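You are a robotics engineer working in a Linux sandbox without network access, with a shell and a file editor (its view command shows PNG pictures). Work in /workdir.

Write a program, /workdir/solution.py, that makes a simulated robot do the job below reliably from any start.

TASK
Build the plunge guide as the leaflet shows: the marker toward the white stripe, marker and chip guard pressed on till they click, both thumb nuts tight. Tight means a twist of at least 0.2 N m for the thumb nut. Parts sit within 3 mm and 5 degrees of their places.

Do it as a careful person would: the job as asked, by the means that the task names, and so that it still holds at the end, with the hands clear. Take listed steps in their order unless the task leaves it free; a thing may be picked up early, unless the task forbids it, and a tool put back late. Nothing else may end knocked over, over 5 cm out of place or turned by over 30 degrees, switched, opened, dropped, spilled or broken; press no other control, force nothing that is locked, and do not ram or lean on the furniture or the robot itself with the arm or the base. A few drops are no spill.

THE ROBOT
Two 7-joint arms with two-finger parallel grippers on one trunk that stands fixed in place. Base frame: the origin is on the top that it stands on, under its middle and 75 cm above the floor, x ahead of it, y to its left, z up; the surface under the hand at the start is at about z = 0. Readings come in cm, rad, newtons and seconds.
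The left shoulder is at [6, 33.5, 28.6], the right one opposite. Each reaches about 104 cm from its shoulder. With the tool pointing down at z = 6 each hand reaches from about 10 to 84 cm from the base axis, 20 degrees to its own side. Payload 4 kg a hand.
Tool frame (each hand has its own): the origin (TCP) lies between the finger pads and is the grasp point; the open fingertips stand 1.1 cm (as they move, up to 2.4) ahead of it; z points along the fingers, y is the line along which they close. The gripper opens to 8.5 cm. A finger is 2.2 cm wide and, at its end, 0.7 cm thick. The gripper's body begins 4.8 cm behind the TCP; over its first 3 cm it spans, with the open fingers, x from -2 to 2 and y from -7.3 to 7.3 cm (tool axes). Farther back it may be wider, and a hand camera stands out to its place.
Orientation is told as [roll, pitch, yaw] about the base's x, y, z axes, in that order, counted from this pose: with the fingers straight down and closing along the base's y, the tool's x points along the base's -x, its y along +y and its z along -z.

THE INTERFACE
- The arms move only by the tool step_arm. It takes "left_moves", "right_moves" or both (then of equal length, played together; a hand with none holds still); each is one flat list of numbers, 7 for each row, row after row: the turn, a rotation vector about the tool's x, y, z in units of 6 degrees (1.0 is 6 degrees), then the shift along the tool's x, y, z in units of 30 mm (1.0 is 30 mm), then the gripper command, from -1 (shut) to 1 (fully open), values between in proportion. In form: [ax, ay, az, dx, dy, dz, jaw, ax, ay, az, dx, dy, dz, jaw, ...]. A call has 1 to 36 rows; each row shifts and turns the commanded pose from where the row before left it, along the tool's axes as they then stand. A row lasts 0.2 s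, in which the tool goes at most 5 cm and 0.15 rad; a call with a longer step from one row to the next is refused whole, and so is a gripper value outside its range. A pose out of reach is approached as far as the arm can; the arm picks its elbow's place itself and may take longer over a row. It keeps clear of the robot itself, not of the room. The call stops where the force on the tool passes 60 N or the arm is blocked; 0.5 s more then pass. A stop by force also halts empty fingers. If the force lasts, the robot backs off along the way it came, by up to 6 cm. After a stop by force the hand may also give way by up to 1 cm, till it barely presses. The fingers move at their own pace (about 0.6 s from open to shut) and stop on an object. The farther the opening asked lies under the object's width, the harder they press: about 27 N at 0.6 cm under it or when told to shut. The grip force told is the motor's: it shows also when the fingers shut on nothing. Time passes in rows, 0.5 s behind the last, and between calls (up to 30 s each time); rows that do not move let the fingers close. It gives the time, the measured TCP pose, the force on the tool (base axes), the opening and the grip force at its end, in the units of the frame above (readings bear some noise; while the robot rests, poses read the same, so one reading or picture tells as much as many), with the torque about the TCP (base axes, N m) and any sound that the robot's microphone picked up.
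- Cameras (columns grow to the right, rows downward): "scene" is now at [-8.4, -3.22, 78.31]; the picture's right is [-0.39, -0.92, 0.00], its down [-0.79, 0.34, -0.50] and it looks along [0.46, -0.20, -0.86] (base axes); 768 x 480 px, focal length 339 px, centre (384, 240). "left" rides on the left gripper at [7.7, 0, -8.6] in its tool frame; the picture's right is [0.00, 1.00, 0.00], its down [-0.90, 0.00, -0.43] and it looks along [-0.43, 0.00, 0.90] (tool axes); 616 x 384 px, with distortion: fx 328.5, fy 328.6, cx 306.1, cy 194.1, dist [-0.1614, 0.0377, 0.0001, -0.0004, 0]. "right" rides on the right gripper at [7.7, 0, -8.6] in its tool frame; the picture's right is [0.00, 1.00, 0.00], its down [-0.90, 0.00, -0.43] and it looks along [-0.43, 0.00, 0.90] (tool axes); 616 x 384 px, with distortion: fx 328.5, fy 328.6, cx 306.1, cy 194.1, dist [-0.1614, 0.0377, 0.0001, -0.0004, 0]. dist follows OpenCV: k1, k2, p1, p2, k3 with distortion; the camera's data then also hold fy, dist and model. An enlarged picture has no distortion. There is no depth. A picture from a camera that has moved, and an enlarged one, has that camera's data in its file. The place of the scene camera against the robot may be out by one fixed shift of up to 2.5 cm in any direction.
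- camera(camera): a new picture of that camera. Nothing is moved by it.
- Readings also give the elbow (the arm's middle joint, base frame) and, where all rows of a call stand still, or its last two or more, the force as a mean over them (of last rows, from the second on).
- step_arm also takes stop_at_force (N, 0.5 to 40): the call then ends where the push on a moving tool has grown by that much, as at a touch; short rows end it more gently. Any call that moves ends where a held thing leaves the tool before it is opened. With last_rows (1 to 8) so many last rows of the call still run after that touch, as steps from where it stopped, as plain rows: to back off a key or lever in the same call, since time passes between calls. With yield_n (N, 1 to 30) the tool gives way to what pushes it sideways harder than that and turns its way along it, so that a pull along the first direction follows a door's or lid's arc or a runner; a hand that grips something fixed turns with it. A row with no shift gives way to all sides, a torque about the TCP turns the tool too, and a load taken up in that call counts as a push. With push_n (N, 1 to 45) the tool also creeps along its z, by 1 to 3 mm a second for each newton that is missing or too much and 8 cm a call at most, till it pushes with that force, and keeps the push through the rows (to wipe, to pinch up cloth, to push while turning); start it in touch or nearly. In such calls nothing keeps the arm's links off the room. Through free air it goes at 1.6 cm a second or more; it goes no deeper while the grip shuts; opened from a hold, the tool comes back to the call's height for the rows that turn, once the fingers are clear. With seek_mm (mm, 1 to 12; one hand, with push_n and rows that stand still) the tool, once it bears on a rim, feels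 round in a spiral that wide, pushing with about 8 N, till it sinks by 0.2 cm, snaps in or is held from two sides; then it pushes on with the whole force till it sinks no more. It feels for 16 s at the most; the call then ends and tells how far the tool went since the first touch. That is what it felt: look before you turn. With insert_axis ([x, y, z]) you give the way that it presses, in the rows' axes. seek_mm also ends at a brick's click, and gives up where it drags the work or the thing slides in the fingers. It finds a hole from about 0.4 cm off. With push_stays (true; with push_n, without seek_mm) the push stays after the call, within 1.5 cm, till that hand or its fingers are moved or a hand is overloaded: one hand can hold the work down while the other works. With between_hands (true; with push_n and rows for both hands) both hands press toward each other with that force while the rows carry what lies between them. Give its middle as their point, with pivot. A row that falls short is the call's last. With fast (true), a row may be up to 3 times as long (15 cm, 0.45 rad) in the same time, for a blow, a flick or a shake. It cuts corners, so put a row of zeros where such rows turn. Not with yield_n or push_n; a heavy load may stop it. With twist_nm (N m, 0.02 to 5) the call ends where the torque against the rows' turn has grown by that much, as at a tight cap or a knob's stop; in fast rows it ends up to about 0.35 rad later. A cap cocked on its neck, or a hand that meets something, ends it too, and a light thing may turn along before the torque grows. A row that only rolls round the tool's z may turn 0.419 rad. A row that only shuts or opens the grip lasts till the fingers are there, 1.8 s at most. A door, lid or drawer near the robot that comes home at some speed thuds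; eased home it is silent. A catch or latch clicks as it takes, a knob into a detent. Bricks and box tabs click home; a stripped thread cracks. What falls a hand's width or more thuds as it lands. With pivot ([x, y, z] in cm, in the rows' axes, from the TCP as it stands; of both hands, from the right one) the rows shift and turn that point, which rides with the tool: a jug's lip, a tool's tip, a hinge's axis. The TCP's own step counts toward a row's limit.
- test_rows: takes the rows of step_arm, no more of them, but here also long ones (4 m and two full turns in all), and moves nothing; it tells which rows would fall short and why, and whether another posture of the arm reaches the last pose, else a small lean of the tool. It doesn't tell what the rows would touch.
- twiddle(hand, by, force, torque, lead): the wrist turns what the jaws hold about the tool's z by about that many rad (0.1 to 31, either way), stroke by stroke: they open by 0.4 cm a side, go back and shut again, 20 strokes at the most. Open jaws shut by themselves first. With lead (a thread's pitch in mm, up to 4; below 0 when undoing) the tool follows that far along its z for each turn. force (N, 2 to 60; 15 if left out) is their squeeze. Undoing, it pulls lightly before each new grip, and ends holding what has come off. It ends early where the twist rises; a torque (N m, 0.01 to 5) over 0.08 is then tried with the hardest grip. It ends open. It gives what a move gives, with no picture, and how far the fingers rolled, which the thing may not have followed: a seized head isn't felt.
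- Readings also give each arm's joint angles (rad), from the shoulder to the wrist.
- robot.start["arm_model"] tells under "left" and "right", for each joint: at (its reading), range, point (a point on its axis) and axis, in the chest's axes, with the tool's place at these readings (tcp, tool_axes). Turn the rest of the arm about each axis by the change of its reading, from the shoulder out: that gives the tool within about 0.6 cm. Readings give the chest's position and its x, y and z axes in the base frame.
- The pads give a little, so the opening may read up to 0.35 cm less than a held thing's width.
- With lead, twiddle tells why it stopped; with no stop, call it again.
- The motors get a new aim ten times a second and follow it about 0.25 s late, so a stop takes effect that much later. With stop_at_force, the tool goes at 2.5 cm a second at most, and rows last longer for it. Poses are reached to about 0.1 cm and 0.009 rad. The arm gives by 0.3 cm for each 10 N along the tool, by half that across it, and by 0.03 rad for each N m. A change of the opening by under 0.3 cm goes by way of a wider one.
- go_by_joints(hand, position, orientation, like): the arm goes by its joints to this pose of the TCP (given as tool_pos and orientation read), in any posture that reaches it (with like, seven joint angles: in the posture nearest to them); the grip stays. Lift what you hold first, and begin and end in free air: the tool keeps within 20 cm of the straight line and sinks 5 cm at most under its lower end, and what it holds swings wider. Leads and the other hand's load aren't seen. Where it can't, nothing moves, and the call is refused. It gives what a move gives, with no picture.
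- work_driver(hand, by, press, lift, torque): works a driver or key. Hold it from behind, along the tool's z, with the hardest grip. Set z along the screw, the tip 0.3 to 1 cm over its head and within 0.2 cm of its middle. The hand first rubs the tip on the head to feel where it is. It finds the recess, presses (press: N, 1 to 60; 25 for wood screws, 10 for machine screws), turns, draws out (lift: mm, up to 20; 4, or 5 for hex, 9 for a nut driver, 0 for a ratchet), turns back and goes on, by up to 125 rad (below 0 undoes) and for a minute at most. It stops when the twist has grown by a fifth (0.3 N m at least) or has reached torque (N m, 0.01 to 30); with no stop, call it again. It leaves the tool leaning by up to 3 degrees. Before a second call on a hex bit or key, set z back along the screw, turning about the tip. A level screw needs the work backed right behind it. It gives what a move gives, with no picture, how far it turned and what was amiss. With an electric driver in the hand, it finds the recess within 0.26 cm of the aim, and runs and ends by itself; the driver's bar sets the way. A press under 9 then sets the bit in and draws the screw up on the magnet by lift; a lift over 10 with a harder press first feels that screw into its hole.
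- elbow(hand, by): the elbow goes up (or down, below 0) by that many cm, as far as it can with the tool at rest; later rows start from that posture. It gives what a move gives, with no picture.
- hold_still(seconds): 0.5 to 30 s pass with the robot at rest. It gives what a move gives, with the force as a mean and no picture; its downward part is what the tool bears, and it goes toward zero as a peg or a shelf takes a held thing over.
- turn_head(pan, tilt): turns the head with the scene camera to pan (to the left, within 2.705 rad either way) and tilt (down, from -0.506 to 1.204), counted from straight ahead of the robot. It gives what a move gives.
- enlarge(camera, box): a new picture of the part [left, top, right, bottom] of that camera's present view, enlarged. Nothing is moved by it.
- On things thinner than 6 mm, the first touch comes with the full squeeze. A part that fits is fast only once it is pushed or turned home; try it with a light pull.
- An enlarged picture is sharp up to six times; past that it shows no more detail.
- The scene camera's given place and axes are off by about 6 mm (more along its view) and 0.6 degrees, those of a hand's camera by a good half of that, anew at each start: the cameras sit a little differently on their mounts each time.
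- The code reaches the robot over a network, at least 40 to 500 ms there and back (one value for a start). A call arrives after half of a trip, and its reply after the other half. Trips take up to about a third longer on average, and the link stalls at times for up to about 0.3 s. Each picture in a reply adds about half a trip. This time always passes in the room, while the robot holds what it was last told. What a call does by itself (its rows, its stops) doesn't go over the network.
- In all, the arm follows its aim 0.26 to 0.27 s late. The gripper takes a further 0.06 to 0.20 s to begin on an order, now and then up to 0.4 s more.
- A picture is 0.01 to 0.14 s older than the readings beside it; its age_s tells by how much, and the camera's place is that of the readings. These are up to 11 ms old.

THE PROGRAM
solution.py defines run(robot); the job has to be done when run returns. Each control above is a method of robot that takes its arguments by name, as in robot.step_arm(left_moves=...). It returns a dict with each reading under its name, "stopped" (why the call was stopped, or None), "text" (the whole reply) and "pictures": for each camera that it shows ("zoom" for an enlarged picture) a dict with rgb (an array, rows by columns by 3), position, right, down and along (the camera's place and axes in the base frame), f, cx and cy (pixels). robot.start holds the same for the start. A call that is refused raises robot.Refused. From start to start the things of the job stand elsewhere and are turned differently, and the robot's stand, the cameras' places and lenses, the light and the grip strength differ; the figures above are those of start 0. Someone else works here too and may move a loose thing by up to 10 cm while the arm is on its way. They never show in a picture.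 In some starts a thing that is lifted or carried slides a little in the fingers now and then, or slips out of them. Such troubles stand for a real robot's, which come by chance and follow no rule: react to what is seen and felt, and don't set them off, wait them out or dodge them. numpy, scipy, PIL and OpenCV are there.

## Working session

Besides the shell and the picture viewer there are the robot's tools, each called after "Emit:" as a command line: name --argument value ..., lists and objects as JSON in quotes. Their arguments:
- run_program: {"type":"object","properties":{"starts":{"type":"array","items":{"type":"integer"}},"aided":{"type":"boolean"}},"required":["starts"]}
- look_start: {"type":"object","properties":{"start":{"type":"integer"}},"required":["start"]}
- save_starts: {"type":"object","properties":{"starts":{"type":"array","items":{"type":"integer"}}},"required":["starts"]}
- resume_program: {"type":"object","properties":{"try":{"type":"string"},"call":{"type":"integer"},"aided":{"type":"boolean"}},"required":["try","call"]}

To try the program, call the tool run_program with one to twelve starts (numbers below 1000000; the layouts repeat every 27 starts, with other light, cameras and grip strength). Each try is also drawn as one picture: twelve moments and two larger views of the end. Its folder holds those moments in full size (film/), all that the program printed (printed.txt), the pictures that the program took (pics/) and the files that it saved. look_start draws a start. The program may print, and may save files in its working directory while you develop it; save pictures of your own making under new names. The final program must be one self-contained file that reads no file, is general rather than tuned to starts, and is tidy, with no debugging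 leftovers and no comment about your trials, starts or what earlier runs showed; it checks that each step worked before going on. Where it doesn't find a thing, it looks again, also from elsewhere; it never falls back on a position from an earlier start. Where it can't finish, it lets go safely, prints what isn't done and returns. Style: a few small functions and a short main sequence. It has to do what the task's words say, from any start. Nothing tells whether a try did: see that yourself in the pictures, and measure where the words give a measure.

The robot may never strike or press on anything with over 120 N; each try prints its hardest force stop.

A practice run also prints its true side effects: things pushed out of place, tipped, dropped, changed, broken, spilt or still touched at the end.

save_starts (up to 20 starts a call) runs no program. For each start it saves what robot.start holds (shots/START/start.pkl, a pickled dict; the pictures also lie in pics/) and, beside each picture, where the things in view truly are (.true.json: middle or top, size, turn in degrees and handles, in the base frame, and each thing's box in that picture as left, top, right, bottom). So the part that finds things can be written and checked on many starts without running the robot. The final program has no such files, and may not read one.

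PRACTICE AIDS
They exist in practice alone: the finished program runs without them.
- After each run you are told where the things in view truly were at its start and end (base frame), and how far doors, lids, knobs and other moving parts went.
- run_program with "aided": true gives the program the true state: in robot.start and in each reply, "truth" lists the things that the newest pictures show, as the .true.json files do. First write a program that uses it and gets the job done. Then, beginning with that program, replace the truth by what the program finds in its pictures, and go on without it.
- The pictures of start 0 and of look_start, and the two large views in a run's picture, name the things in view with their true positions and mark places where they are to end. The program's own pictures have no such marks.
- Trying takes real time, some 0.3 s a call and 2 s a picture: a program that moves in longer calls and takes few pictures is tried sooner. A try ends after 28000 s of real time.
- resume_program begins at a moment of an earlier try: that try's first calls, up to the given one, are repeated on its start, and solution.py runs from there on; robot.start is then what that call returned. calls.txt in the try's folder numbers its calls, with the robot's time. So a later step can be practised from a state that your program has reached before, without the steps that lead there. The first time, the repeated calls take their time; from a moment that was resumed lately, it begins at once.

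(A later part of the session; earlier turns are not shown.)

```bash
cd /workdir && ls && cat mk.sh && wc -l src/* dev/*.py && cat src/a_geometry.py src/b_parts.py
```

```text
dev
lg.sh
mk.sh
mont.py
pics
runs
shots
solution.py
src
start0
#!/bin/sh
cd /workdir
python3 - "$@" <<'P'
import glob,sys
t='\n\n\n'.join(open(f).read().strip('\n') for f in sorted(glob.glob('src/*.py')))+'\n'
for a in sys.argv[1:]: t+=open(f'dev/{a}.py').read()
compile(t,'solution.py','exec'); open('solution.py','w').write(t); print(t.count('\n'),'lines')
P
  124 src/a_geometry.py
  100 src/b_parts.py
  170 src/c_sight.py
   88 src/d_body.py
   95 src/e_hand.py
  131 src/f_bench.py
  127 src/g_steps.py
   33 dev/common.py
   18 dev/e1.py
   25 dev/e2.py
   31 dev/e3.py
   14 dev/e4.py
   69 dev/fit.py
   11 dev/k1.py
    5 dev/kin.py
   80 dev/lib0.py
    9 dev/m1.py
   34 dev/m2.py
   16 dev/m3.py
   16 dev/m4.py
   37 dev/m5.py
   23 dev/m6.py
   27 dev/reach.py
    8 dev/sf.py
   10 dev/show.py
   22 dev/t_survey.py
   17 dev/top.py
   58 dev/wrap.py
 1398 total
"""Builds the plunge guide of the leaflet.

Lengths are in cm, poses are 4 x 4 matrices in the base frame. Every part is
found by fitting a model of its edges to the hand cameras' pictures.
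"""
from contextlib import suppress
from dataclasses import dataclass
from itertools import product

import cv2
import numpy as np
from numpy.linalg import inv, norm
from scipy.optimize import least_squares
from scipy.spatial.transform import Rotation


class Trouble(Exception):
    """A step didn't work."""


# ---------------------------------------------------------------- geometry

def pose(x=0.0, y=0.0, z=0.0, yaw=0.0, pitch=0.0, roll=0.0):
    (cy, cp, cr), (sy, sp, sr) = np.cos([yaw, pitch, roll]), np.sin([yaw, pitch, roll])
    return np.array([[cy * cp, cy * sp * sr - sy * cr, cy * sp * cr + sy * sr, x],
                     [sy * cp, sy * sp * sr + cy * cr, sy * sp * cr - cy * sr, y],
                     [-sp, cp * sr, cp * cr, z], [0, 0, 0, 1]])


def poses(xs, ys, yaws=(0,)):
    """Level poses on a grid."""
    frames = np.tile([pose(yaw=yaw) for yaw in yaws], (len(xs), len(ys), 1, 1, 1))
    frames[..., 0, 3], frames[..., 1, 3] = np.reshape(xs, (-1, 1, 1)), np.reshape(ys, (-1, 1))
    return frames.reshape(-1, 4, 4)


def apply(frame, points):
    return points @ frame[..., :3, :3].swapaxes(-1, -2) + (frame[:, None, :3, 3] if frame.ndim > 2 else frame[:3, 3])


def raised(frame, by):
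    return pose(z=by) @ frame


def yaw_of(frame):
    return np.arctan2(frame[1, 0], frame[0, 0])


def turn_between(a, b):
    return Rotation.from_matrix(a[:3, :3].T @ b[:3, :3]).as_rotvec()


def apart(a, b):
    return norm(a[:3, 3] - b[:3, 3])


def unit(v):
    return v / np.maximum(norm(v, axis=-1, keepdims=True), 1e-9)


def pieces(items, size):
    return [items[first:first + size] for first in range(0, len(items), size)]


def block(hx, hy, z0, z1, x=0.0, y=0.0, radius=0.0):
    """An upright solid: a frame at its middle, its half sizes and the radius laid round them."""
    return pose(x, y, (z0 + z1) / 2), np.array([hx, hy, (z1 - z0) / 2, radius])


def drum(radius, z0, z1, x=0.0, y=0.0):
    return block(0, 0, z0, z1, x, y, radius)


def rod(a, b, radius):
    d = np.subtract(b, a)
    frame = pose(*a, yaw=np.arctan2(d[1], d[0]), pitch=np.arctan2(np.hypot(d[0], d[1]), d[2]))
    return moved(frame, [drum(radius, 0, norm(d))])[0]


def moved(frame, solids):
    return [(frame @ at, size) for at, size in solids]


def corners(solids):
    """Points round the upper and the lower rim of each solid."""
    a = np.arange(0.5, 12) * np.pi / 6
    around = np.array([(x, y, z) for x, y in zip(np.cos(a), np.sin(a)) for z in (-1, 1)])
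    return np.vstack([apply(at, np.sign(around) * size[:3] + around * (size[3], size[3], 0)) for at, size in solids])


def distances(points, solids):
    """How far each point lies outside each solid."""
    frames, sizes = (np.array(column) for column in zip(*solids))
    local = np.abs((points - frames[:, None, :3, 3]) @ frames[:, :3, :3]) - sizes[:, None, :3]
    flat = norm(np.maximum(local[..., :2], 0), axis=-1) + np.minimum(local[..., :2].max(-1), 0)
    both = np.stack([flat - sizes[:, 3:], local[..., 2]], -1)
    return norm(np.maximum(both, 0), axis=-1) + np.minimum(both.max(-1), 0)


# An edge model has a row for each point: place, direction and the signed radius
# of a round surface about it, whose outline is what the camera sees (0 for a sharp edge).

def ring(radius, z, x=0.0, y=0.0, wire=0.0, count=36):
    a = np.linspace(0, 2 * np.pi, count, endpoint=False)
    c, s, o = np.cos(a), np.sin(a), np.ones(count)
    return np.c_[x + radius * c, y + radius * s, z * o, -s, c, 0 * o, wire * o]


def line(a, b, count=12, wire=0.0):
    d = np.subtract(b, a)
    places = a + (np.arange(count)[:, None] + 0.5) / count * d
    return np.c_[places, np.tile(unit(d), (count, 1)), np.full(count, wire)]


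def flanks(radius, z0, z1, x=0.0, y=0.0, count=6):
    return np.vstack([line((x, y, z0), (x, y, z1), count, wire) for wire in (radius, -radius)])


def outline(x0, x1, y0, y1, z, wire=0.0, spacing=0.6):
    ends = np.array([(x0, y0, z), (x1, y0, z), (x1, y1, z), (x0, y1, z)])
    return np.vstack([line(a, b, max(4, int(norm(b - a) / spacing)), -wire)
                      for a, b in zip(ends, np.roll(ends, -1, 0))])


# ---------------------------------------------------------------- the parts

@dataclass
class Kind:
    """A kind of part, in a frame under its middle."""
    edges: list
    solids: list
    colour: str
    width: float = 0.0      # between the fingers
    tips: float = 0.0       # how high on it the fingertips end
    turns: tuple = ()       # the turns in which it looks the same; none given for a round part
    lies: float = 0.0       # how high over the table it is laid out

    def __post_init__(self):
        self.edges = np.vstack(self.edges)
        self.height = max(at[2, 3] + size[2] for at, size in self.solids)
        inside = np.array(list(product((-0.85, -0.3, 0.3, 0.85), (-0.8, 0, 0.8), (-0.6, 0.8))))
        self.body = np.vstack([apply(at, inside * (size[:3] + (0.7 * size[3], 0.7 * size[3], 0)))
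                               for at, size in self.solids[:2 if self.height < 7 else 1]])


PLATE, SHOULDER, POST_TOP, POSTS = 1.8, 15.0, 17.2, (-5.5, 5.5)
CARRIAGE_SEAT, PIN_Y = 7.3, -4.1

SHEET = pose(y=-9.65, roll=-0.55)
PRINT = np.vstack([line((x, 0, 0.9), (x, 0, 27.4), 15) for x in (-21, -19.9, -9.95, 0, 9.95, 19.9, 21)]
                  + [line((-19.9, 0, z), (19.9, 0, z), 20) for z in (0, 0.9, 9.7, 18.6)]
                  + [line((10.5, 0, z), (19.5, 0, z), 8) for z in (1.8, 7.9)])

KINDS = {
    "leaflet": Kind([np.c_[apply(SHEET, PRINT[:, :3]), PRINT[:, 3:6] @ SHEET[:3, :3].T, PRINT[:, 6]]],
                    moved(SHEET @ pose(y=0.3), [block(21, 0, 0, 31.5, radius=1.0)]), "grey", turns=(0,)),
    "base": Kind(
        [outline(-7, 7, -4.91, -4.11, PLATE + 0.01, spacing=0.35), ring(1.0, PLATE, count=20),
         outline(-8.4, 8.4, -5.4, 5.4, PLATE - 0.1, wire=0.1, spacing=1.2)]
        + [ring(0.3, POST_TOP, x, count=20) for x in POSTS] + [flanks(0.7, 8, 14.7, x) for x in POSTS],
        [block(8.5, 5.5, 0, PLATE)] + [drum(0.7, 0, SHOULDER, x) for x in POSTS]
        + [drum(0.4, SHOULDER, POST_TOP, x) for x in POSTS], "slate", turns=(0,)),
    "drill bush": Kind(
        [ring(1.3, 2.8), ring(0.585, 2.8, count=24), flanks(1.35, 1.5, 2.7), flanks(0.89, 0.1, 1.3, count=3)],
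        [drum(1.35, 1.4, 2.8), drum(0.89, 0, 1.4)], "grey", 2.7, 1.95),
    "chip guard": Kind(
        [ring(2.43, 3.4, count=48), ring(2.24, 3.4, count=48), flanks(2.45, 0.1, 3.3), ring(2.44, 0)],
        [drum(2.45, 0, 3.4)], "red", 4.9, 1.2),
    "spring": Kind(
        [ring(0.95, 5.33, wire=0.18), ring(0.95, 5.33, wire=-0.18), flanks(1.11, 0.2, 5.2, count=14)],
        [drum(1.14, 0, 5.3)], "green", 2.3, 4.1),
    "carriage": Kind(
        [ring(1.31, 3), outline(-7.15, 7.15, -1.75, 1.75, 2.85, wire=0.15)] + [ring(0.87, 3, x) for x in POSTS]
        + [outline(-7.25, 7.25, -1.85, 1.85, 0.05, spacing=1.5), outline(-1.1, 1.1, -5.3, -1.9, 0.95)],
        [block(7.3, 1.9, 0, 3), block(1.1, 1.7, 0, 1, y=-3.6)], "orange", 3.8, 1.25, (0,)),
    "marker": Kind(
        [ring(0, 2.4, wire=0.95, count=48), flanks(0.8, 0.1, 1.3), ring(0.79, 0.02, count=20)],
        [drum(0.8, 0, 1.3), drum(0.65, 1.7, 3.1), drum(0.2, 3.1, 3.35)], "grey", 1.9, 1.1),
    "bearing": Kind(
        [ring(1.55, 2.4), ring(1.28, 2.4), ring(0.79, 2.4, count=24), ring(0.634, 2.4, count=20),
         flanks(1.6, 1.3, 2.3, count=4)],
        [drum(1.6, 1.2, 2.4), drum(1.2, 0, 1.2)], "grey", 3.2, 1.4),
    "stand": Kind([outline(-3, 3, -3, 3, 6), outline(-3, 3, -3, 3, 0, spacing=1.2)],
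                  [block(3, 3, 0, 6)], "wood", turns=tuple(np.arange(4) * np.pi / 2)),
    "spindle": Kind(
        [ring(1.03, 10.3), flanks(1.05, 9.2, 10.2), ring(1.03, 9.1), ring(0.47, 14.4, count=18),
         flanks(0.48, 10.6, 14.2), flanks(0.4, 1.0, 9.0, count=16)],
        [drum(0.4, 0, 9.1), drum(1.05, 9.1, 10.3), drum(0.48, 10.3, 14.4)], "grey", 0.95, 11.9, lies=0.6),
    "bridge": Kind(
        [ring(0.96, 1.2), outline(-7.2, 7.2, -1.6, 1.6, 1.1, wire=0.1),
         outline(-7.27, 7.27, -1.67, 1.67, 0.03, spacing=1.5)] + [ring(0.48, 1.2, x, count=24) for x in POSTS],
        [block(7.3, 1.7, 0, 1.2)], "slate", 3.4, -0.3, (0, np.pi), 1.0),
    "thumb nut": Kind(
        [ring(1.3, 1.8, count=48), ring(0.51, 1.8, count=24), flanks(1.35, 0.7, 1.7, count=4)],
        [drum(1.35, 0.6, 1.8), drum(0.9, 0, 0.6)], "brass", 2.7, 0.45),
}


@dataclass(eq=False)
class Part:
    """A part, its place in the base's frame, and how far above that it meets what it goes on."""
    name: str
    seat: tuple = None
    entry: float = 0.0
    drops: tuple = (0,)     # how high over its place it may be let go, to slide down the posts
    at: np.ndarray = None
    done: bool = False

    @property
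    def kind(self):
        return KINDS[self.name]


def parts_in_order():
    return [Part("drill bush", (0, 0, PLATE - 1.4), 1.8), Part("chip guard", (0, 0, PLATE), 1.4),
            *(Part("spring", (x, 0, PLATE), POST_TOP - PLATE, (4.8,)) for x in POSTS),
            Part("carriage", (0, 0, CARRIAGE_SEAT), POST_TOP - CARRIAGE_SEAT, (0.5, 1.7, 3.0)),
            Part("marker", (0, PIN_Y, CARRIAGE_SEAT + 1), 0.9),
            Part("bearing", (0, 0, CARRIAGE_SEAT + 1.8), 1.2),
            Part("spindle", (0, 0, CARRIAGE_SEAT + 4.2 - 9.1), 9.1),
            Part("bridge", (0, 0, SHOULDER), POST_TOP - SHOULDER),
            *(Part("thumb nut", (x, 0, SHOULDER + 1.2), 1.0) for x in POSTS)]
```

```bash
cd /workdir && cat src/c_sight.py src/d_body.py
```

```text
# ---------------------------------------------------------------- pictures

# Colours as log red/green and log green/blue, against the table's.
COLOURS = {"green": (-0.56, 0.31), "red": (0.6, 0.04), "brass": (0.22, 0.85), "orange": (0.41, 0.72),
           "wood": (0.26, 0.26), "slate": (-0.11, -0.16)}


def sample(image, pixels, way=cv2.INTER_LINEAR):
    values = [cv2.remap(image, some[None], None, way)[0] for some in pieces(pixels.reshape(-1, 2).astype(np.float32), 30000)]
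    return np.concatenate(values).reshape(pixels.shape[:-1] + image.shape[2:])


class Picture:
    """A picture from a hand's camera, with its edges worked out."""

    def __init__(self, data, hand):
        self.hand, self.rgb = hand, data["rgb"].astype(np.float32)
        self.given = pose(*data["position"])
        self.given[:3, :3] = Rotation.from_matrix(np.transpose([data["right"], data["down"], data["along"]])).as_matrix()
        self.focal, self.centre = np.array([data["f"], data.get("fy", data["f"])]), np.array([data["cx"], data["cy"]])
        self.lens, self.size = data.get("dist", (0, 0)), np.array(self.rgb.shape[1::-1])
        self.fingers = moved(hand.at, finger_solids(hand.width))
        shade = cv2.GaussianBlur(np.sqrt(self.rgb + 4), (0, 0), 0.7)
        dx, dy = (cv2.Sobel(shade, -1, *order, scale=1 / 8) for order in ((1, 0), (0, 1)))
        self.slope = np.dstack([dx * dx - dy * dy, 2 * dx * dy, dx * dx + dy * dy]).reshape(*dx.shape, 3).sum(-1)

    @property
    def camera(self):
        return self.given @ self.hand.mount

    def lens_pixels(self, local):
        flat = local[..., :2] / np.maximum(local[..., 2:], 0.1)
        r2 = np.minimum((flat ** 2).sum(-1, keepdims=True), 2.0)
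        return flat * (1 + self.lens[0] * r2 + self.lens[1] * r2 ** 2) * self.focal + self.centre

    def pixels(self, points):
        return self.lens_pixels(apply(inv(self.camera), points))

    def scale(self, point):
        """Pixels to the cm at a point."""
        return self.focal[0] / max(apply(inv(self.camera), point)[2], 1)

    def trace(self, edges, frames):
        """For an edge model at one pose or many: its pixels, their normals, and its points as the camera has them."""
        local = (inv(self.camera) @ frames).astype(np.float32 if frames.ndim > 2 else float)
        edges = edges.astype(local.dtype)
        places = apply(local, edges[:, :3])
        side = unit(np.cross(edges[:, 3:6] @ local[..., :3, :3].swapaxes(-1, -2), places))
        places = places + side * edges[:, 6:]
        return self.lens_pixels(places), unit(side[..., :2]), places

    def shows(self, points, solids):
        """Which points are in the picture, and not behind a solid or a finger."""
        rays = unit(self.camera[:3, 3] - points)
        gone, free = np.full((len(points), 1), 0.3), np.ones(len(points), bool)
        for _ in range(20):
            room = distances(points + rays * gone, solids + self.fingers).min(0)
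            free &= room > -0.04
            gone = np.minimum(gone + np.maximum(room, 0.25)[:, None], 99)
        return free & (np.abs(self.pixels(points) - self.size / 2) < self.size / 2 - 3).all(-1)

    def shown(self, edges, frame, solids):
        return edges[self.shows(apply(self.camera, self.trace(edges, frame)[2]), solids)]

    def agreement(self, edges, frames, blur, soft=0.0):
        """How well the picture's edges run along a model's, at each of many poses. Soft ones can be discounted."""
        ways = self.slope[..., :2] / (self.slope[..., 2:] + 0.08)
        ways = cv2.GaussianBlur(ways, (0, 0), blur) - soft * cv2.GaussianBlur(ways, (0, 0), 2.5 * blur)
        scores = []
        for some in pieces(frames, 500):
            pixels, normals, _ = self.trace(edges, some)
            scores.append((sample(ways, pixels) * doubled(normals)).sum(-1).mean(-1))
        return np.concatenate(scores)

    def nearest_edges(self, edges, frame, reach):
        """For each point of a model the edge within reach across it, its normal, and how clear it is."""
        pixels, normals, _ = self.trace(edges, frame)
        across = np.arange(-np.ceil(reach) - 4, np.ceil(reach) + 4.1, 0.5)
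        slope = sample(self.slope, pixels[:, None] + normals[:, None] * across[:, None], cv2.INTER_CUBIC)
        strength = np.sqrt(np.maximum((slope[..., :2] * doubled(normals)[:, None]).sum(-1), 0))
        before, here, after = strength[:, :-2], strength[:, 1:-1], strength[:, 2:]
        sharp = np.maximum(here - 1.3 * cv2.erode(here, np.ones((1, 17))) - 0.06, 0) * (here >= before) * (here >= after)
        peaks = np.sqrt(sharp) * np.exp(-(across[1:-1] / reach) ** 2)
        best = np.arange(len(edges)), peaks.argmax(1)
        between = 0.25 * (before - after) / np.minimum(before - 2 * here + after, -1e-6)
        offsets = (across[1:-1] + np.clip(between, -0.5, 0.5))[best]
        return pixels + normals * offsets[:, None], normals, np.minimum(sharp[best] / 0.15, 1)

    def cue(self, colour, solids):
        """How far each pixel of a wide picture, beside the solids, has a colour. Grey is detail without colour."""
        level = np.log(cv2.GaussianBlur(self.rgb, (0, 0), 0.7) + 8)
        tint = -np.diff(level - np.median(level[40:240, 100:-100], axis=(0, 1)))
        if colour == "grey":
            detail = cv2.blur(np.sqrt(self.slope[..., 2]), (7, 7))
            cue = np.clip(detail / 0.4 - 0.5, 0, 1) * np.clip(2 - norm(tint, axis=-1) / 0.16, 0, 1)
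        else:
            x, y = np.divide(COLOURS[colour], np.square(COLOURS[colour]).sum())
            cue = np.clip(2.5 * (tint @ (x, y) - 2 * np.abs(tint @ (-y, x))) - 0.3, 0, 1).astype(np.float32)
        for solid in solids + self.fingers:
            local = apply(inv(self.camera), corners([solid]))
            if local[:, 2].min() > 1:
                cv2.fillConvexPoly(cue, cv2.convexHull(self.lens_pixels(local).astype(np.int32)), 0)
        return cue


def doubled(normals):
    x, y = normals[..., 0], normals[..., 1]
    return np.stack([x * x - y * y, 2 * x * y], -1)


def fit(pictures, edges, guess, spread, solids, reach=0.2, about=0.0):
    """Moves a model from a guess onto the pictures' edges; gives its pose and the share of its edges that was met.

    The spread tells how far x, y, z, yaw, pitch and roll may be out; the model turns about the height given.
    """
    views = [(picture, picture.shown(edges, guess, solids), picture.scale(apply(guess, edges[:, :3].mean(0))))
             for picture in pictures]
    views, values = [view for view in views if len(view[1]) > 8], np.zeros(6)
    if not views:
        return guess, 0.0

    def placed(values):
        return guess @ pose(z=about) @ pose(*values * spread) @ pose(z=-about)

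    def misses(values):
        return np.concatenate([((picture.trace(seen, placed(values))[0] - found) * normals).sum(1) / scale
                               for (picture, seen, scale), (found, normals, _) in zip(views, met)])

    blur = np.concatenate([np.full(len(seen), np.hypot(0.018, 0.4 / scale)) for _, seen, scale in views])
    for reach in np.geomspace(reach, 0.05, 5):
        met = [picture.nearest_edges(seen, placed(values), max(reach * scale, 1.5)) for picture, seen, scale in views]
        clear = np.concatenate([clear for _, _, clear in met])
        for _ in range(3):
            miss = misses(values)
            slopes = np.array([misses(values + step) - miss for step in np.eye(6) * 1e-3]) / 1e-3
            weighted = slopes * clear / (blur ** 2 + (miss * 0.05 / reach) ** 2) * 20 * len(views) / len(miss)
            values -= np.linalg.solve(weighted @ slopes.T + np.eye(6), weighted @ miss + values)
    return placed(values), np.sum(clear * (np.abs(misses(values)) < 2.2 * blur)) / max(len(clear), 0.4 * len(edges))


def align(picture, kind, guess, span, solids):
    """The pose near a guess at which a model's edges best run along the picture's."""
    shifts = np.linspace(-span, span, 17)
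    frames = guess @ poses(shifts, shifts, np.radians(np.arange(-5, 6) * 0.8) if kind.turns else (0,))
    seen = picture.shown(kind.edges, guess, solids)
    if len(seen) < 8:
        return guess
    return frames[picture.agreement(seen, frames, span / 12 * picture.scale(guess[:3, 3]), 0.8).argmax()]


def candidates(picture, kind, middle, span, solids):
    """The likeliest poses of a kind of part within a span of a place in a wide picture, with their scores."""
    step, cue = 0.6 if kind.turns else 0.25, picture.cue(kind.colour, solids)
    frames = raised(poses(*(np.arange(at - span, at + span, step) for at in middle[:2])), kind.lies)
    near = cv2.blur(cue, (15, 15)) if kind.turns else cv2.dilate(cue, None, iterations=6)
    frames = frames[sample(near, picture.pixels(frames[:, :3, 3] + kind.body.mean(0))) > 0.3]
    if not len(frames):
        return []
    if kind.turns:
        frames = (frames[:, None] @ poses([0], [0], np.arange(0, 2 * np.pi / len(kind.turns), 0.07))).reshape(-1, 4, 4)
    colour = np.concatenate([sample(cue, picture.pixels(apply(some, kind.body))).mean(1) for some in pieces(frames, 9000)])
    likely = np.argsort(colour)[-6000:]
    frames, found = frames[likely], []
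    scores = np.sqrt(colour[likely]) * (colour[likely] > 0.25) * picture.agreement(kind.edges[::2], frames, step * 3)
    while len(found) < 3 and scores.max() > 0.1:
        best = frames[scores.argmax()]
        if distances(apply(best, kind.body), solids).min() > -0.3:
            found.append((scores.max(), best))
        scores[(norm(frames[:, :2, 3] - best[:2, 3], axis=1) < 1.5) & (frames[:, :2, 0] @ best[:2, 0] > 0)] = 0
    return found
# ---------------------------------------------------------------- the robot's body

UPPER_ARM, FOREARM, WRIST = 42.08, 31.43, 30.95
JOINT_LIMITS = np.array([2.8, 2.1, 2.8, 2.49, 2.8, 1.99, 2.75])
DOWN = pose(pitch=np.pi)
CAMERA = np.array([[0, -0.903, -0.43, 7.7], [1, 0, 0, 0], [0, -0.43, 0.903, -8.6], [0, 0, 0, 1]])
MAST = [drum(5.2, 0, 9), block(10, 2.8, 8, 12, x=-1), rod((0, 0, 9), (-16, 0, 72), 2.3), drum(10, 70, 90, x=-15)]
FEET = [drum(radius, z0, z1, 6, y) for y in (33, -33) for radius, z0, z1 in ((4.8, 0, 16), (6, 16, 34))]
TABLE = [block(300, 300, -9, 0)]


def shoulder(sign):
    return np.array([6.0, 33.0 * sign, 28.58])


def joints_for(sign, tool):
    """The elbow-up posture (swing, lift, elbow and three wrist angles) for a tool pose, or None."""
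    w = apply(tool, (0, 0, -WRIST)) - shoulder(sign)
    bend = (w @ w - UPPER_ARM ** 2 - FOREARM ** 2) / (2 * UPPER_ARM * FOREARM)
    if abs(bend) > 0.97:
        return None
    swing, elbow = np.arctan2(w[1], w[0]), np.arccos(bend)
    lift = np.arctan2(np.hypot(w[0], w[1]), w[2]) - np.arctan2(FOREARM * np.sin(elbow), UPPER_ARM + FOREARM * bend)
    m = pose(yaw=swing, pitch=lift + elbow)[:3, :3].T @ tool[:3, :3] * (-1, -1, 1)
    q = np.array([swing, lift, 0, elbow, np.arctan2(m[1, 2], m[0, 2]), np.arccos(np.clip(m[2, 2], -1, 1)),
                  np.arctan2(m[2, 1], -m[2, 0])])
    return q if np.all(np.abs(q) < JOINT_LIMITS) else None


def arm_frames(sign, q):
    """The elbow's, the wrist's and the tool's frame in a posture."""
    elbow = pose(*shoulder(sign), q[0], q[1]) @ pose(z=UPPER_ARM, yaw=q[2], pitch=q[3])
    wrist = elbow @ pose(z=FOREARM, yaw=q[4], pitch=q[5])
    return elbow, wrist, wrist @ pose(z=WRIST, yaw=q[6] + np.pi)


def tip_reach(opening):
    """How far the fingertips stand ahead of the tool's origin."""
    return min(2.4, np.sqrt(5.75 ** 2 - (opening / 2 - 0.55) ** 2) - 3.3)


def hand_balls(opening):
    """The hand as balls (x, y, z, radius) in the tool's frame."""
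    tip, half = tip_reach(opening), opening / 2
    finger = [(x, half + r, tip - back, r) for x in (-0.7, 0, 0.7)
              for back, r in ((0.4, 0.4), (1.1, 0.45), (2, 0.55), (3, 0.6))]
    finger += [(x, *np.add((half + 1.3, tip - 4.7), t * np.array([4.2 + 0.2 * half - half, -3.3 - tip])), 1.25)
               for x in (-0.7, 0.7) for t in (0, 0.33, 0.66, 1)]
    finger += [(0, 2, -6.8, 2), (0, 3.5, -8.3, 2), (-4.3, 0.6, -9.4, 1.25), (-4.3, 0.6, -11, 1.25), (5.3, 2.8, -17.8, 2.4)]
    middle = [(0, 0, -6.8, 2), (8.2, 0, -9.8, 1.9), (6, 0, -11, 1), (5.5, 0, -17.8, 2.4), (0, 0, -12, 4.1)]
    middle += [(0, 0, -back, 4.4 + back / 60) for back in (15, 19, 23, 27, 31)]
    return np.vstack([finger, np.multiply(finger, (1, -1, 1, 1)), middle])


def arm_balls(sign, q, balls):
    """The hand's balls, the forearm and the top of the upper arm in the base frame."""
    elbow, wrist, tool = arm_frames(sign, q)
    links = np.vstack([np.linspace(wrist[:3, 3], elbow[:3, 3], 7), np.linspace(elbow[:3, 3], shoulder(sign), 7)[1:4]])
    return np.vstack([np.c_[apply(tool, balls[:, :3]), balls[:, 3]], np.c_[links, np.full(len(links), 5.5)]])


def arm_solids(sign, q):
    elbow, wrist, tool = (frame[:3, 3] for frame in arm_frames(sign, q))
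    return [rod(shoulder(sign), elbow, 6), rod(elbow, wrist, 6), rod(wrist, tool, 6), rod((wrist + tool) / 2, tool, 10)]


def room(sign, postures, balls, solids):
    """The least room between the arm in these postures and each solid."""
    body = np.vstack([arm_balls(sign, q, balls) for q in postures])
    return (distances(body[:, :3], solids) - body[:, 3]).min(1)


def strain(sign, tools, balls, solids):
    """How awkward these tool poses are for an arm; endless where it can't take them."""
    postures = [joints_for(sign, tool) for tool in tools]
    if any(q is None for q in postures) or np.abs(np.diff(postures, axis=0)).max(initial=0) > 1.5:
        return np.inf
    gaps, q = room(sign, postures, balls, solids), np.abs(postures).max(0)
    if gaps.min() < 0.1:
        return np.inf
    return np.sum(np.maximum(1.6 - gaps, 0) ** 2) + 0.03 * q[6] ** 2 + 3 * np.maximum(q - JOINT_LIMITS + 0.3, 0).sum()


def finger_solids(opening):
    tip, half = tip_reach(opening), opening / 2
    return [solid for sign in (1, -1) for solid in (block(1.15, 0.4, tip - 3.8, tip + 0.05, y=sign * (half + 0.4)),
                                                    block(1.4, 0.8, tip - 6, tip - 2, y=sign * (half + 0.9)),
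                                                    rod((0, sign * (half + 1), tip - 5), (0, sign * 5.5, -7), 1.7))]
```

```bash
cd /workdir && cat src/e_hand.py src/f_bench.py src/g_steps.py
```

```text
# ---------------------------------------------------------------- moving a hand

class Hand:
    """One arm with its gripper and its camera."""

    def __init__(self, robot, side, sign):
        self.robot, self.side, self.sign = robot, side, sign
        self.mirror = np.array([-sign, 1, sign, 1, sign, 1, sign])
        self.mount = pose()     # how the camera truly sits against its given place
        self.jaw = 1.0
        self.read(robot.start)
        self.view = Picture(robot.start["pictures"][side], self)

    def read(self, reply):
        reading = {key.split("_", 1)[1]: value for key, value in reply.items() if key.startswith(self.side + "_")}
        self.at = pose(*reading["tool_pos"], *reading["orientation"][::-1]) @ DOWN
        self.joints = self.mirror * reading["joint angles"]
        self.width, self.force = reading["grip_width"], np.array(reading["ft_force"])
        return reply

    def play(self, rows, **options):
        for first in range(0, len(rows), 36):
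            moves = [float(value) for row in rows[first:first + 36] for value in (*row, self.jaw)]
            reply = self.read(self.robot.step_arm(**{self.side + "_moves": moves}, **options))
            if reply["stopped"]:
                break
        return reply

    def follow(self, path, step=4.0, **options):
        """Takes the tool along straight lines through these poses."""
        rows = []
        for start, end in zip([self.at, *path], path):
            turn, shift = turn_between(start, end), (end - start)[:3, 3] @ start[:3, :3]
            count = int(max(norm(shift) / step, norm(turn) / 0.145)) + 1
            for done in np.arange(count) / count:
                along = Rotation.from_rotvec(-turn * done).apply(shift)
                rows.append([*np.degrees(turn) / 6 / count, *along / 3 / count])
        return self.play(rows, **options)

    def settle(self, goal):
        """Goes to a pose near by, and corrects what is left over."""
        for _ in range(4):
            if apart(self.at, goal) < 0.035 and norm(turn_between(self.at, goal)) < 0.005:
                return
            self.follow([goal], step=2.0)

    def open(self, width):
        self.jaw = float(np.clip(width / 4.25 - 1, -1, 1))
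        return self.play([[0] * 6])

    def look(self, points=None):
        """A wide picture, or one enlarged on these points."""
        if points is None:
            return Picture(self.robot.camera(camera=self.side)["pictures"][self.side], self)
        pixels = self.view.lens_pixels(apply(inv(self.at @ CAMERA @ self.mount), points))
        size = self.view.size * np.clip((np.ptp(pixels, axis=0) / self.view.size).max(), 1 / 6, 1)
        corner = np.clip((pixels.min(0) + pixels.max(0) - size) / 2, 0, self.view.size - size)
        box = [int(value) for value in (*corner, *(corner + size))]
        return Picture(self.robot.enlarge(camera=self.side, box=box)["pictures"]["zoom"], self)

    def look_at(self, solids, margin=0.6):
        return self.look(corners([(at, size + (0, 0, margin / 2, margin)) for at, size in solids]))

    def travel(self, goal, solids, load=()):
        """Goes up as far as needed, across by the joints, and down to a pose. The load is in the tool's frame."""
        balls = np.vstack([hand_balls(self.width), *((*point, 0.5) for point in load)])
        ways = []
        for height in range(int(min(self.at[2, 3], goal[2, 3])), 56, 3):
            start, end = (raised(frame, max(height - frame[2, 3], 0)) for frame in (self.at, goal))
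            first, last = joints_for(self.sign, start), joints_for(self.sign, end)
            if last is not None:
                postures = np.linspace(self.joints if first is None or abs(first[6] - self.joints[6]) > 2 else first, last, 25)
                ways.append((room(self.sign, postures, balls, solids).min(), start, end, postures))
                if ways[-1][0] > 2.5:
                    break
        gap, start, end, postures = max(ways, key=lambda way: way[0], default=(0,) * 4)
        if gap < 0.3:
            raise Trouble(f"the {self.side} arm has no free way")
        if apart(self.at, start) > 0.1:
            self.check(self.follow([start]))
        try:
            self.check(self.swing(end, postures[-1]))
        except self.robot.Refused:
            self.check(self.follow([arm_frames(self.sign, q)[2] for q in postures[2::2]]))
        if apart(end, goal) > 0.1:
            self.check(self.follow([goal]))

    def swing(self, goal, posture):
        angles = Rotation.from_matrix((goal @ DOWN)[:3, :3]).as_euler("xyz")
        return self.read(self.robot.go_by_joints(hand=self.side, position=goal[:3, 3].tolist(), orientation=angles.tolist(),
                                                 like=(self.mirror * posture).tolist()))

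    def check(self, reply):
        if reply["stopped"]:
            raise Trouble(f"the {self.side} arm stopped: {reply['stopped']}")
# ---------------------------------------------------------------- finding things

ON_TABLE = (0.4, 0.4, 0, 0.05, 0, 0)
SURE, FAIR = 0.7, 0.45      # shares of a model's edges that a picture must show
VIEWS = ((9, 22), (3, 33), (14, 17), (-2, 20), (12, 36))


class Bench:
    """The two hands and all that is known of the things on the table."""

    def __init__(self, robot):
        self.hands = [Hand(robot, "left", 1), Hand(robot, "right", -1)]
        self.base, self.leaflet, self.stand = Part("base"), Part("leaflet"), Part("stand")
        self.parts = parts_in_order()
        self.spindle = next(part for part in self.parts if part.name == "spindle")

    def solids(self, *but):
        things = [self.base, self.leaflet, self.stand, *self.parts]
        return MAST + FEET + [solid for thing in things if thing.at is not None and thing not in but
                              for solid in moved(thing.at, thing.kind.solids)]

    def other(self, hand):
        return self.hands[hand is self.hands[0]]

    def obstacles(self, hand, *but, parked=False):
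        other = self.other(hand)
        posture = joints_for(other.sign, self.parking(other)) if parked else other.joints
        return TABLE + self.solids(*but) + arm_solids(other.sign, posture)

    def go(self, hand, goal, held=None):
        load = apply(inv(hand.at) @ held.at, corners(held.kind.solids)) if held else ()
        hand.travel(goal, self.obstacles(hand, held), load)

    def parking(self, hand):
        """High up at the hand's own side, but not far past the things on the table."""
        aside = 33 if self.base.at is None else np.clip(hand.sign * self.base.at[1, 3] + 40, 33, 50)
        return pose(40, hand.sign * aside, 50, np.pi) @ DOWN

    def park(self, hand):
        if apart(hand.at, self.parking(hand)) > 2:
            self.go(hand, self.parking(hand))

    def examine(self, hand, thing, guess, span=0.6):
        """Fits a thing that stands near a guess in an enlarged picture."""
        kind, picture = thing.kind, hand.look_at(moved(guess, thing.kind.solids), span + 0.3)
        solids = self.solids(thing) + moved(guess, kind.solids)
        guess = align(picture, kind, guess, span, solids)
        solids = self.solids(thing) + moved(guess, kind.solids)
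        return fit([picture], kind.edges, guess, np.multiply(ON_TABLE, (1, 1, 1, bool(kind.turns), 1, 1)), solids)

    def search(self, thing, pictures, middle, span):
        """Looks for a thing in wide pictures of hands that still stand where they took them."""
        found = sorted(((score, frame, picture.hand) for picture in pictures
                        for score, frame in candidates(picture, thing.kind, middle, span, self.solids(thing))),
                       key=lambda candidate: -candidate[0])
        tried = []
        for score, frame, hand in found[:4]:
            if tried and tried[-1][1] > SURE or score < 0.6 * found[0][0]:
                break
            tried.append(self.examine(hand, thing, frame))
        frame, share = max(tried, key=lambda result: result[1], default=(None, 0))
        if share > FAIR:
            thing.at = frame
        return share > FAIR

    def find_leaflet(self, pictures):
        x, y = self.base.at[:2, 3]
        frames = poses(np.arange(x + 12, x + 45, 0.8), np.arange(y - 26, y + 26, 0.8), np.radians(np.arange(-124, -55, 3)))
        for stride, blur, keep in ((5, 3.0, 1500), (1, 2.0, 1)):
            scores = sum(picture.agreement(self.leaflet.kind.edges[::stride], frames, blur) for picture in pictures)
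            frames = frames[np.argsort(scores)[-keep:]]
        self.leaflet.at = frames[0]

    def overlook(self, middle, places):
        """Takes both hands to one place after another, and yields their wide pictures."""
        for ahead, aside in places:
            goals = [pose(max(middle[0] + ahead, 24), middle[1] + hand.sign * aside, 42, np.pi, 0.2) @ DOWN for hand in self.hands]
            pictures = []
            for hand, goal in sorted(zip(self.hands, goals), key=lambda pair: pair[0].sign * (pair[0].at - pair[1])[1, 3]):
                with suppress(Trouble):
                    self.go(hand, goal)
                    pictures.append(hand.look())
            yield pictures

    def find_base(self):
        for hand in self.hands:
            hand.follow([raised(hand.at, max(44 - hand.at[2, 3], 0))])
        for hand in sorted(self.hands, key=lambda hand: -abs(hand.at[1, 3])):
            self.park(hand)
        for pictures in self.overlook((22, 0), VIEWS):
            if self.search(self.base, pictures, (20, 0), 45):
                return self.find_leaflet(pictures)
        raise Trouble("the base wasn't found")

    def calibrate(self, hand):
        """Finds how a hand's camera sits on its mount, from three views of the base."""
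        base, balls, solids = self.base.kind, hand_balls(hand.width), self.obstacles(hand)
        views = [(tilt, self.base.at @ pose(z=9, yaw=yaw) @ DOWN @ pose(pitch=tilt) @ pose(z=-21))
                 for tilt in (0, 0.25, -0.25, 0.5, -0.5) for yaw in np.arange(18) * np.pi / 9]
        views = [(strain(hand.sign, [view], balls, solids) + abs(tilt), view) for tilt, view in views]
        views = [(cost, joints_for(hand.sign, view)[6], view) for cost, view in views if cost < np.inf]
        hand.mount, seen = pose(), []
        for wrist in (-1.5, 0, 1.5) if views else ():
            self.go(hand, min(views, key=lambda view: view[0] + (view[1] - wrist) ** 2)[2])
            picture = hand.look_at(moved(self.base.at, base.solids), 1.0)
            guess = align(picture, base, self.base.at, 1.2, self.solids())
            frame, share = fit([picture], base.edges, guess, (0.5, 0.5, 0.4, 0.03, 0.01, 0.01), self.solids(self.base) + moved(guess, base.solids), 0.3, 9)
            if share > FAIR:
                seen.append((picture.given, inv(picture.given) @ frame))
        if len(seen) < 2:
            raise Trouble(f"the {hand.side} camera didn't get to see the base")

        def misses(values):
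            truly = apply(self.base.at @ pose(*values[6:8], yaw=values[8]), base.edges[::9, :3])
            off = [apply(given @ pose(*values[:6]) @ local, base.edges[::9, :3]) - truly for given, local in seen]
            return np.r_[np.ravel(off) / 0.05, values[:3] / 0.4, values[3:6] / 0.006]

        values = least_squares(misses, np.zeros(9)).x
        hand.mount, self.base.at = pose(*values[:6]), self.base.at @ pose(*values[6:8], yaw=values[8])
        self.park(hand)

    def find_parts(self):
        wanted = [self.stand] + [part for part in self.parts if part is not self.spindle]
        wanted.sort(key=lambda part: (part.kind.colour == "grey", -part.kind.width))
        for pictures in self.overlook(self.base.at[:2, 3], VIEWS):
            for part in wanted:
                if part.at is None and self.search(part, pictures, self.base.at[:2, 3], 52) and part is self.stand:
                    self.spindle.at = raised(part.at, self.spindle.kind.lies)
            if all(part.at is not None for part in wanted):
                return
        raise Trouble("not found: " + ", ".join(part.name for part in wanted if part.at is None))
# ---------------------------------------------------------------- handling a part

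TILTS = (0, 0.17, -0.17, 0.35, -0.35, 0.52, -0.52, 0.7, -0.7)


def grasp(kind, side, tilt):
    """The tool's pose in a part's frame."""
    height = kind.tips + 0.9 * np.cos(tilt) + 1.1 * abs(np.sin(tilt))
    return pose(z=height, yaw=side) @ DOWN @ pose(pitch=tilt) @ pose(z=0.9 - tip_reach(kind.width))


def best_turn(bench, hand, part, frame, hold, opening, heights):
    """Of the turns in which a part looks the same at a place, the easiest for a hand, and its strain."""
    solids, balls = bench.obstacles(hand, part, parked=True), hand_balls(opening)
    frames = [frame @ pose(yaw=turn) for turn in part.kind.turns or np.arange(24) * np.pi / 12]
    costs = [strain(hand.sign, [raised(frame @ hold, height) for height in heights], balls, solids) for frame in frames]
    return min(costs), frames[np.argmin(costs)]


def best_take(bench, hand, part, hold):
    return best_turn(bench, hand, part, part.at, hold, part.kind.width + 1.6, (0, 4, 9))


def best_put(bench, hand, part, hold):
    seat = bench.base.at @ pose(*part.seat)
    options = [(*best_turn(bench, hand, part, seat, hold, part.kind.width + 0.9, (drop, drop + 4, part.entry + 4)), drop)
               for drop in part.drops]
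    return min(options, key=lambda option: option[0] + option[2])


def plan(bench, part):
    """The hand and the hold with which a part is best taken and put in place."""
    best = (np.inf, None, None)
    for tilt in TILTS:
        for hand, side in product(bench.hands, (0, np.pi) if part.kind.turns else (0,)):
            hold, cost = grasp(part.kind, side, tilt), 8 * abs(tilt)
            if cost < best[0]:
                cost += best_take(bench, hand, part, hold)[0]
            if cost < best[0]:
                cost += best_put(bench, hand, part, hold)[0]
            if cost < best[0]:
                best = (cost, hand, hold)
    if best[1] is None:
        raise Trouble(f"no hand can take the {part.name} to its place")
    return best[1:]


def in_hand(hand, part, held):
    kind, at = part.kind, hand.at @ held
    at, share = fit([hand.look_at(moved(at, kind.solids))], kind.edges, at, (0.2, 0.03, 0.2, 0.005, 0.05, 0.005),
                    moved(at, kind.solids), about=kind.tips + 0.9)
    return inv(hand.at) @ at


def take(bench, hand, part, hold):
    kind = part.kind
    frame = best_take(bench, hand, part, hold)[1]
    hand.open(kind.width + 1.6)
    bench.go(hand, raised(frame @ hold, 8))
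    frame, share = bench.examine(hand, part, frame)
    if share < FAIR:
        raise Trouble(f"the {part.name} isn't where it was")
    part.at = frame
    hand.follow([raised(frame @ hold, kind.height - kind.tips + 1)])
    hand.settle(raised(frame @ hold, kind.height - kind.tips + 0.8))
    hand.check(hand.follow([frame @ hold], step=0.5, stop_at_force=6))
    hand.settle(frame @ hold)
    hand.open(0)
    part.at, share = bench.examine(hand, part, frame, 0.3)
    held = inv(hand.at) @ part.at
    part.seen = in_hand(hand, part, held)
    hand.check(hand.follow([raised(hand.at, 8)], step=2))
    part.at = hand.at @ held
    return held


def put(bench, hand, part, held):
    kind = part.kind
    cost, seat, drop = best_put(bench, hand, part, inv(held))
    above = raised(seat, part.entry + 3) @ inv(held)
    view = raised(above, max(26 - above[2, 3], 0))
    if kind.turns:
        views = [pose(*bench.base.at[:3, 1] * aside) @ view for aside in (-9, 9)]
        view = min(views, key=lambda view: strain(hand.sign, [view], hand_balls(kind.width), bench.obstacles(hand, part)))
    bench.go(hand, view, part)
    slip = inv(part.seen) @ in_hand(hand, part, held)
    note("slip", slip[:3, 3], np.degrees(turn_between(pose(), slip)))
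    frame, share = bench.examine(hand, bench.base, bench.base.at, 0.4)
    seat = frame @ inv(bench.base.at) @ seat
    bench.base.at = frame
    tool = seat @ inv(held)
    hand.follow([raised(tool, part.entry + 3), raised(tool, part.entry + 0.8)], step=2.5)
    hand.settle(raised(tool, part.entry + 0.5))
    reply = hand.follow([raised(tool, drop - 0.2)], step=0.3, stop_at_force=6)
    note("depth", (hand.at - tool)[:3, 3], reply["stopped"])
    if part.name in ("chip guard", "marker"):
        for push in (10, 20, 30):
            reply = hand.play([[0] * 6] * 8, push_n=push, insert_axis=(-hand.at[2, :3]).tolist())
            note("press", push, (hand.at - tool)[:3, 3], reply["text"])
            if "click" in reply["text"]:
                break
    part.at = seat
    if part.name == "thumb nut":
        for _ in range(3):
            reply = hand.read(bench.robot.twiddle(hand=hand.side, by=31, lead=1.25, torque=0.3))
            note("twiddle", (hand.at - tool)[:3, 3], reply["text"])
            if hand.at[2, 3] - tool[2, 3] < 0.15:
                break
    hand.open(kind.width + 0.9)
    hand.follow([raised(hand.at, 3)], step=1.0)
    hand.follow([raised(hand.at, max(6, 22 - hand.at[2, 3]))])
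    frame, share = fit([hand.look_at(moved(seat, kind.solids))], kind.edges, seat, (0.03, 0.03, 0.4, 0, 0, 0), bench.solids(), 0.4)
    part.done = True


def run(robot):
    bench = Bench(robot)
    bench.robot = robot
    bench.find_base()
    for hand in bench.hands:
        bench.calibrate(hand)
    bench.find_parts()
    for part in bench.parts:
        hand, hold = plan(bench, part)
        bench.park(bench.other(hand))
        put(bench, hand, part, take(bench, hand, part, hold))
    bench.park(hand)
```

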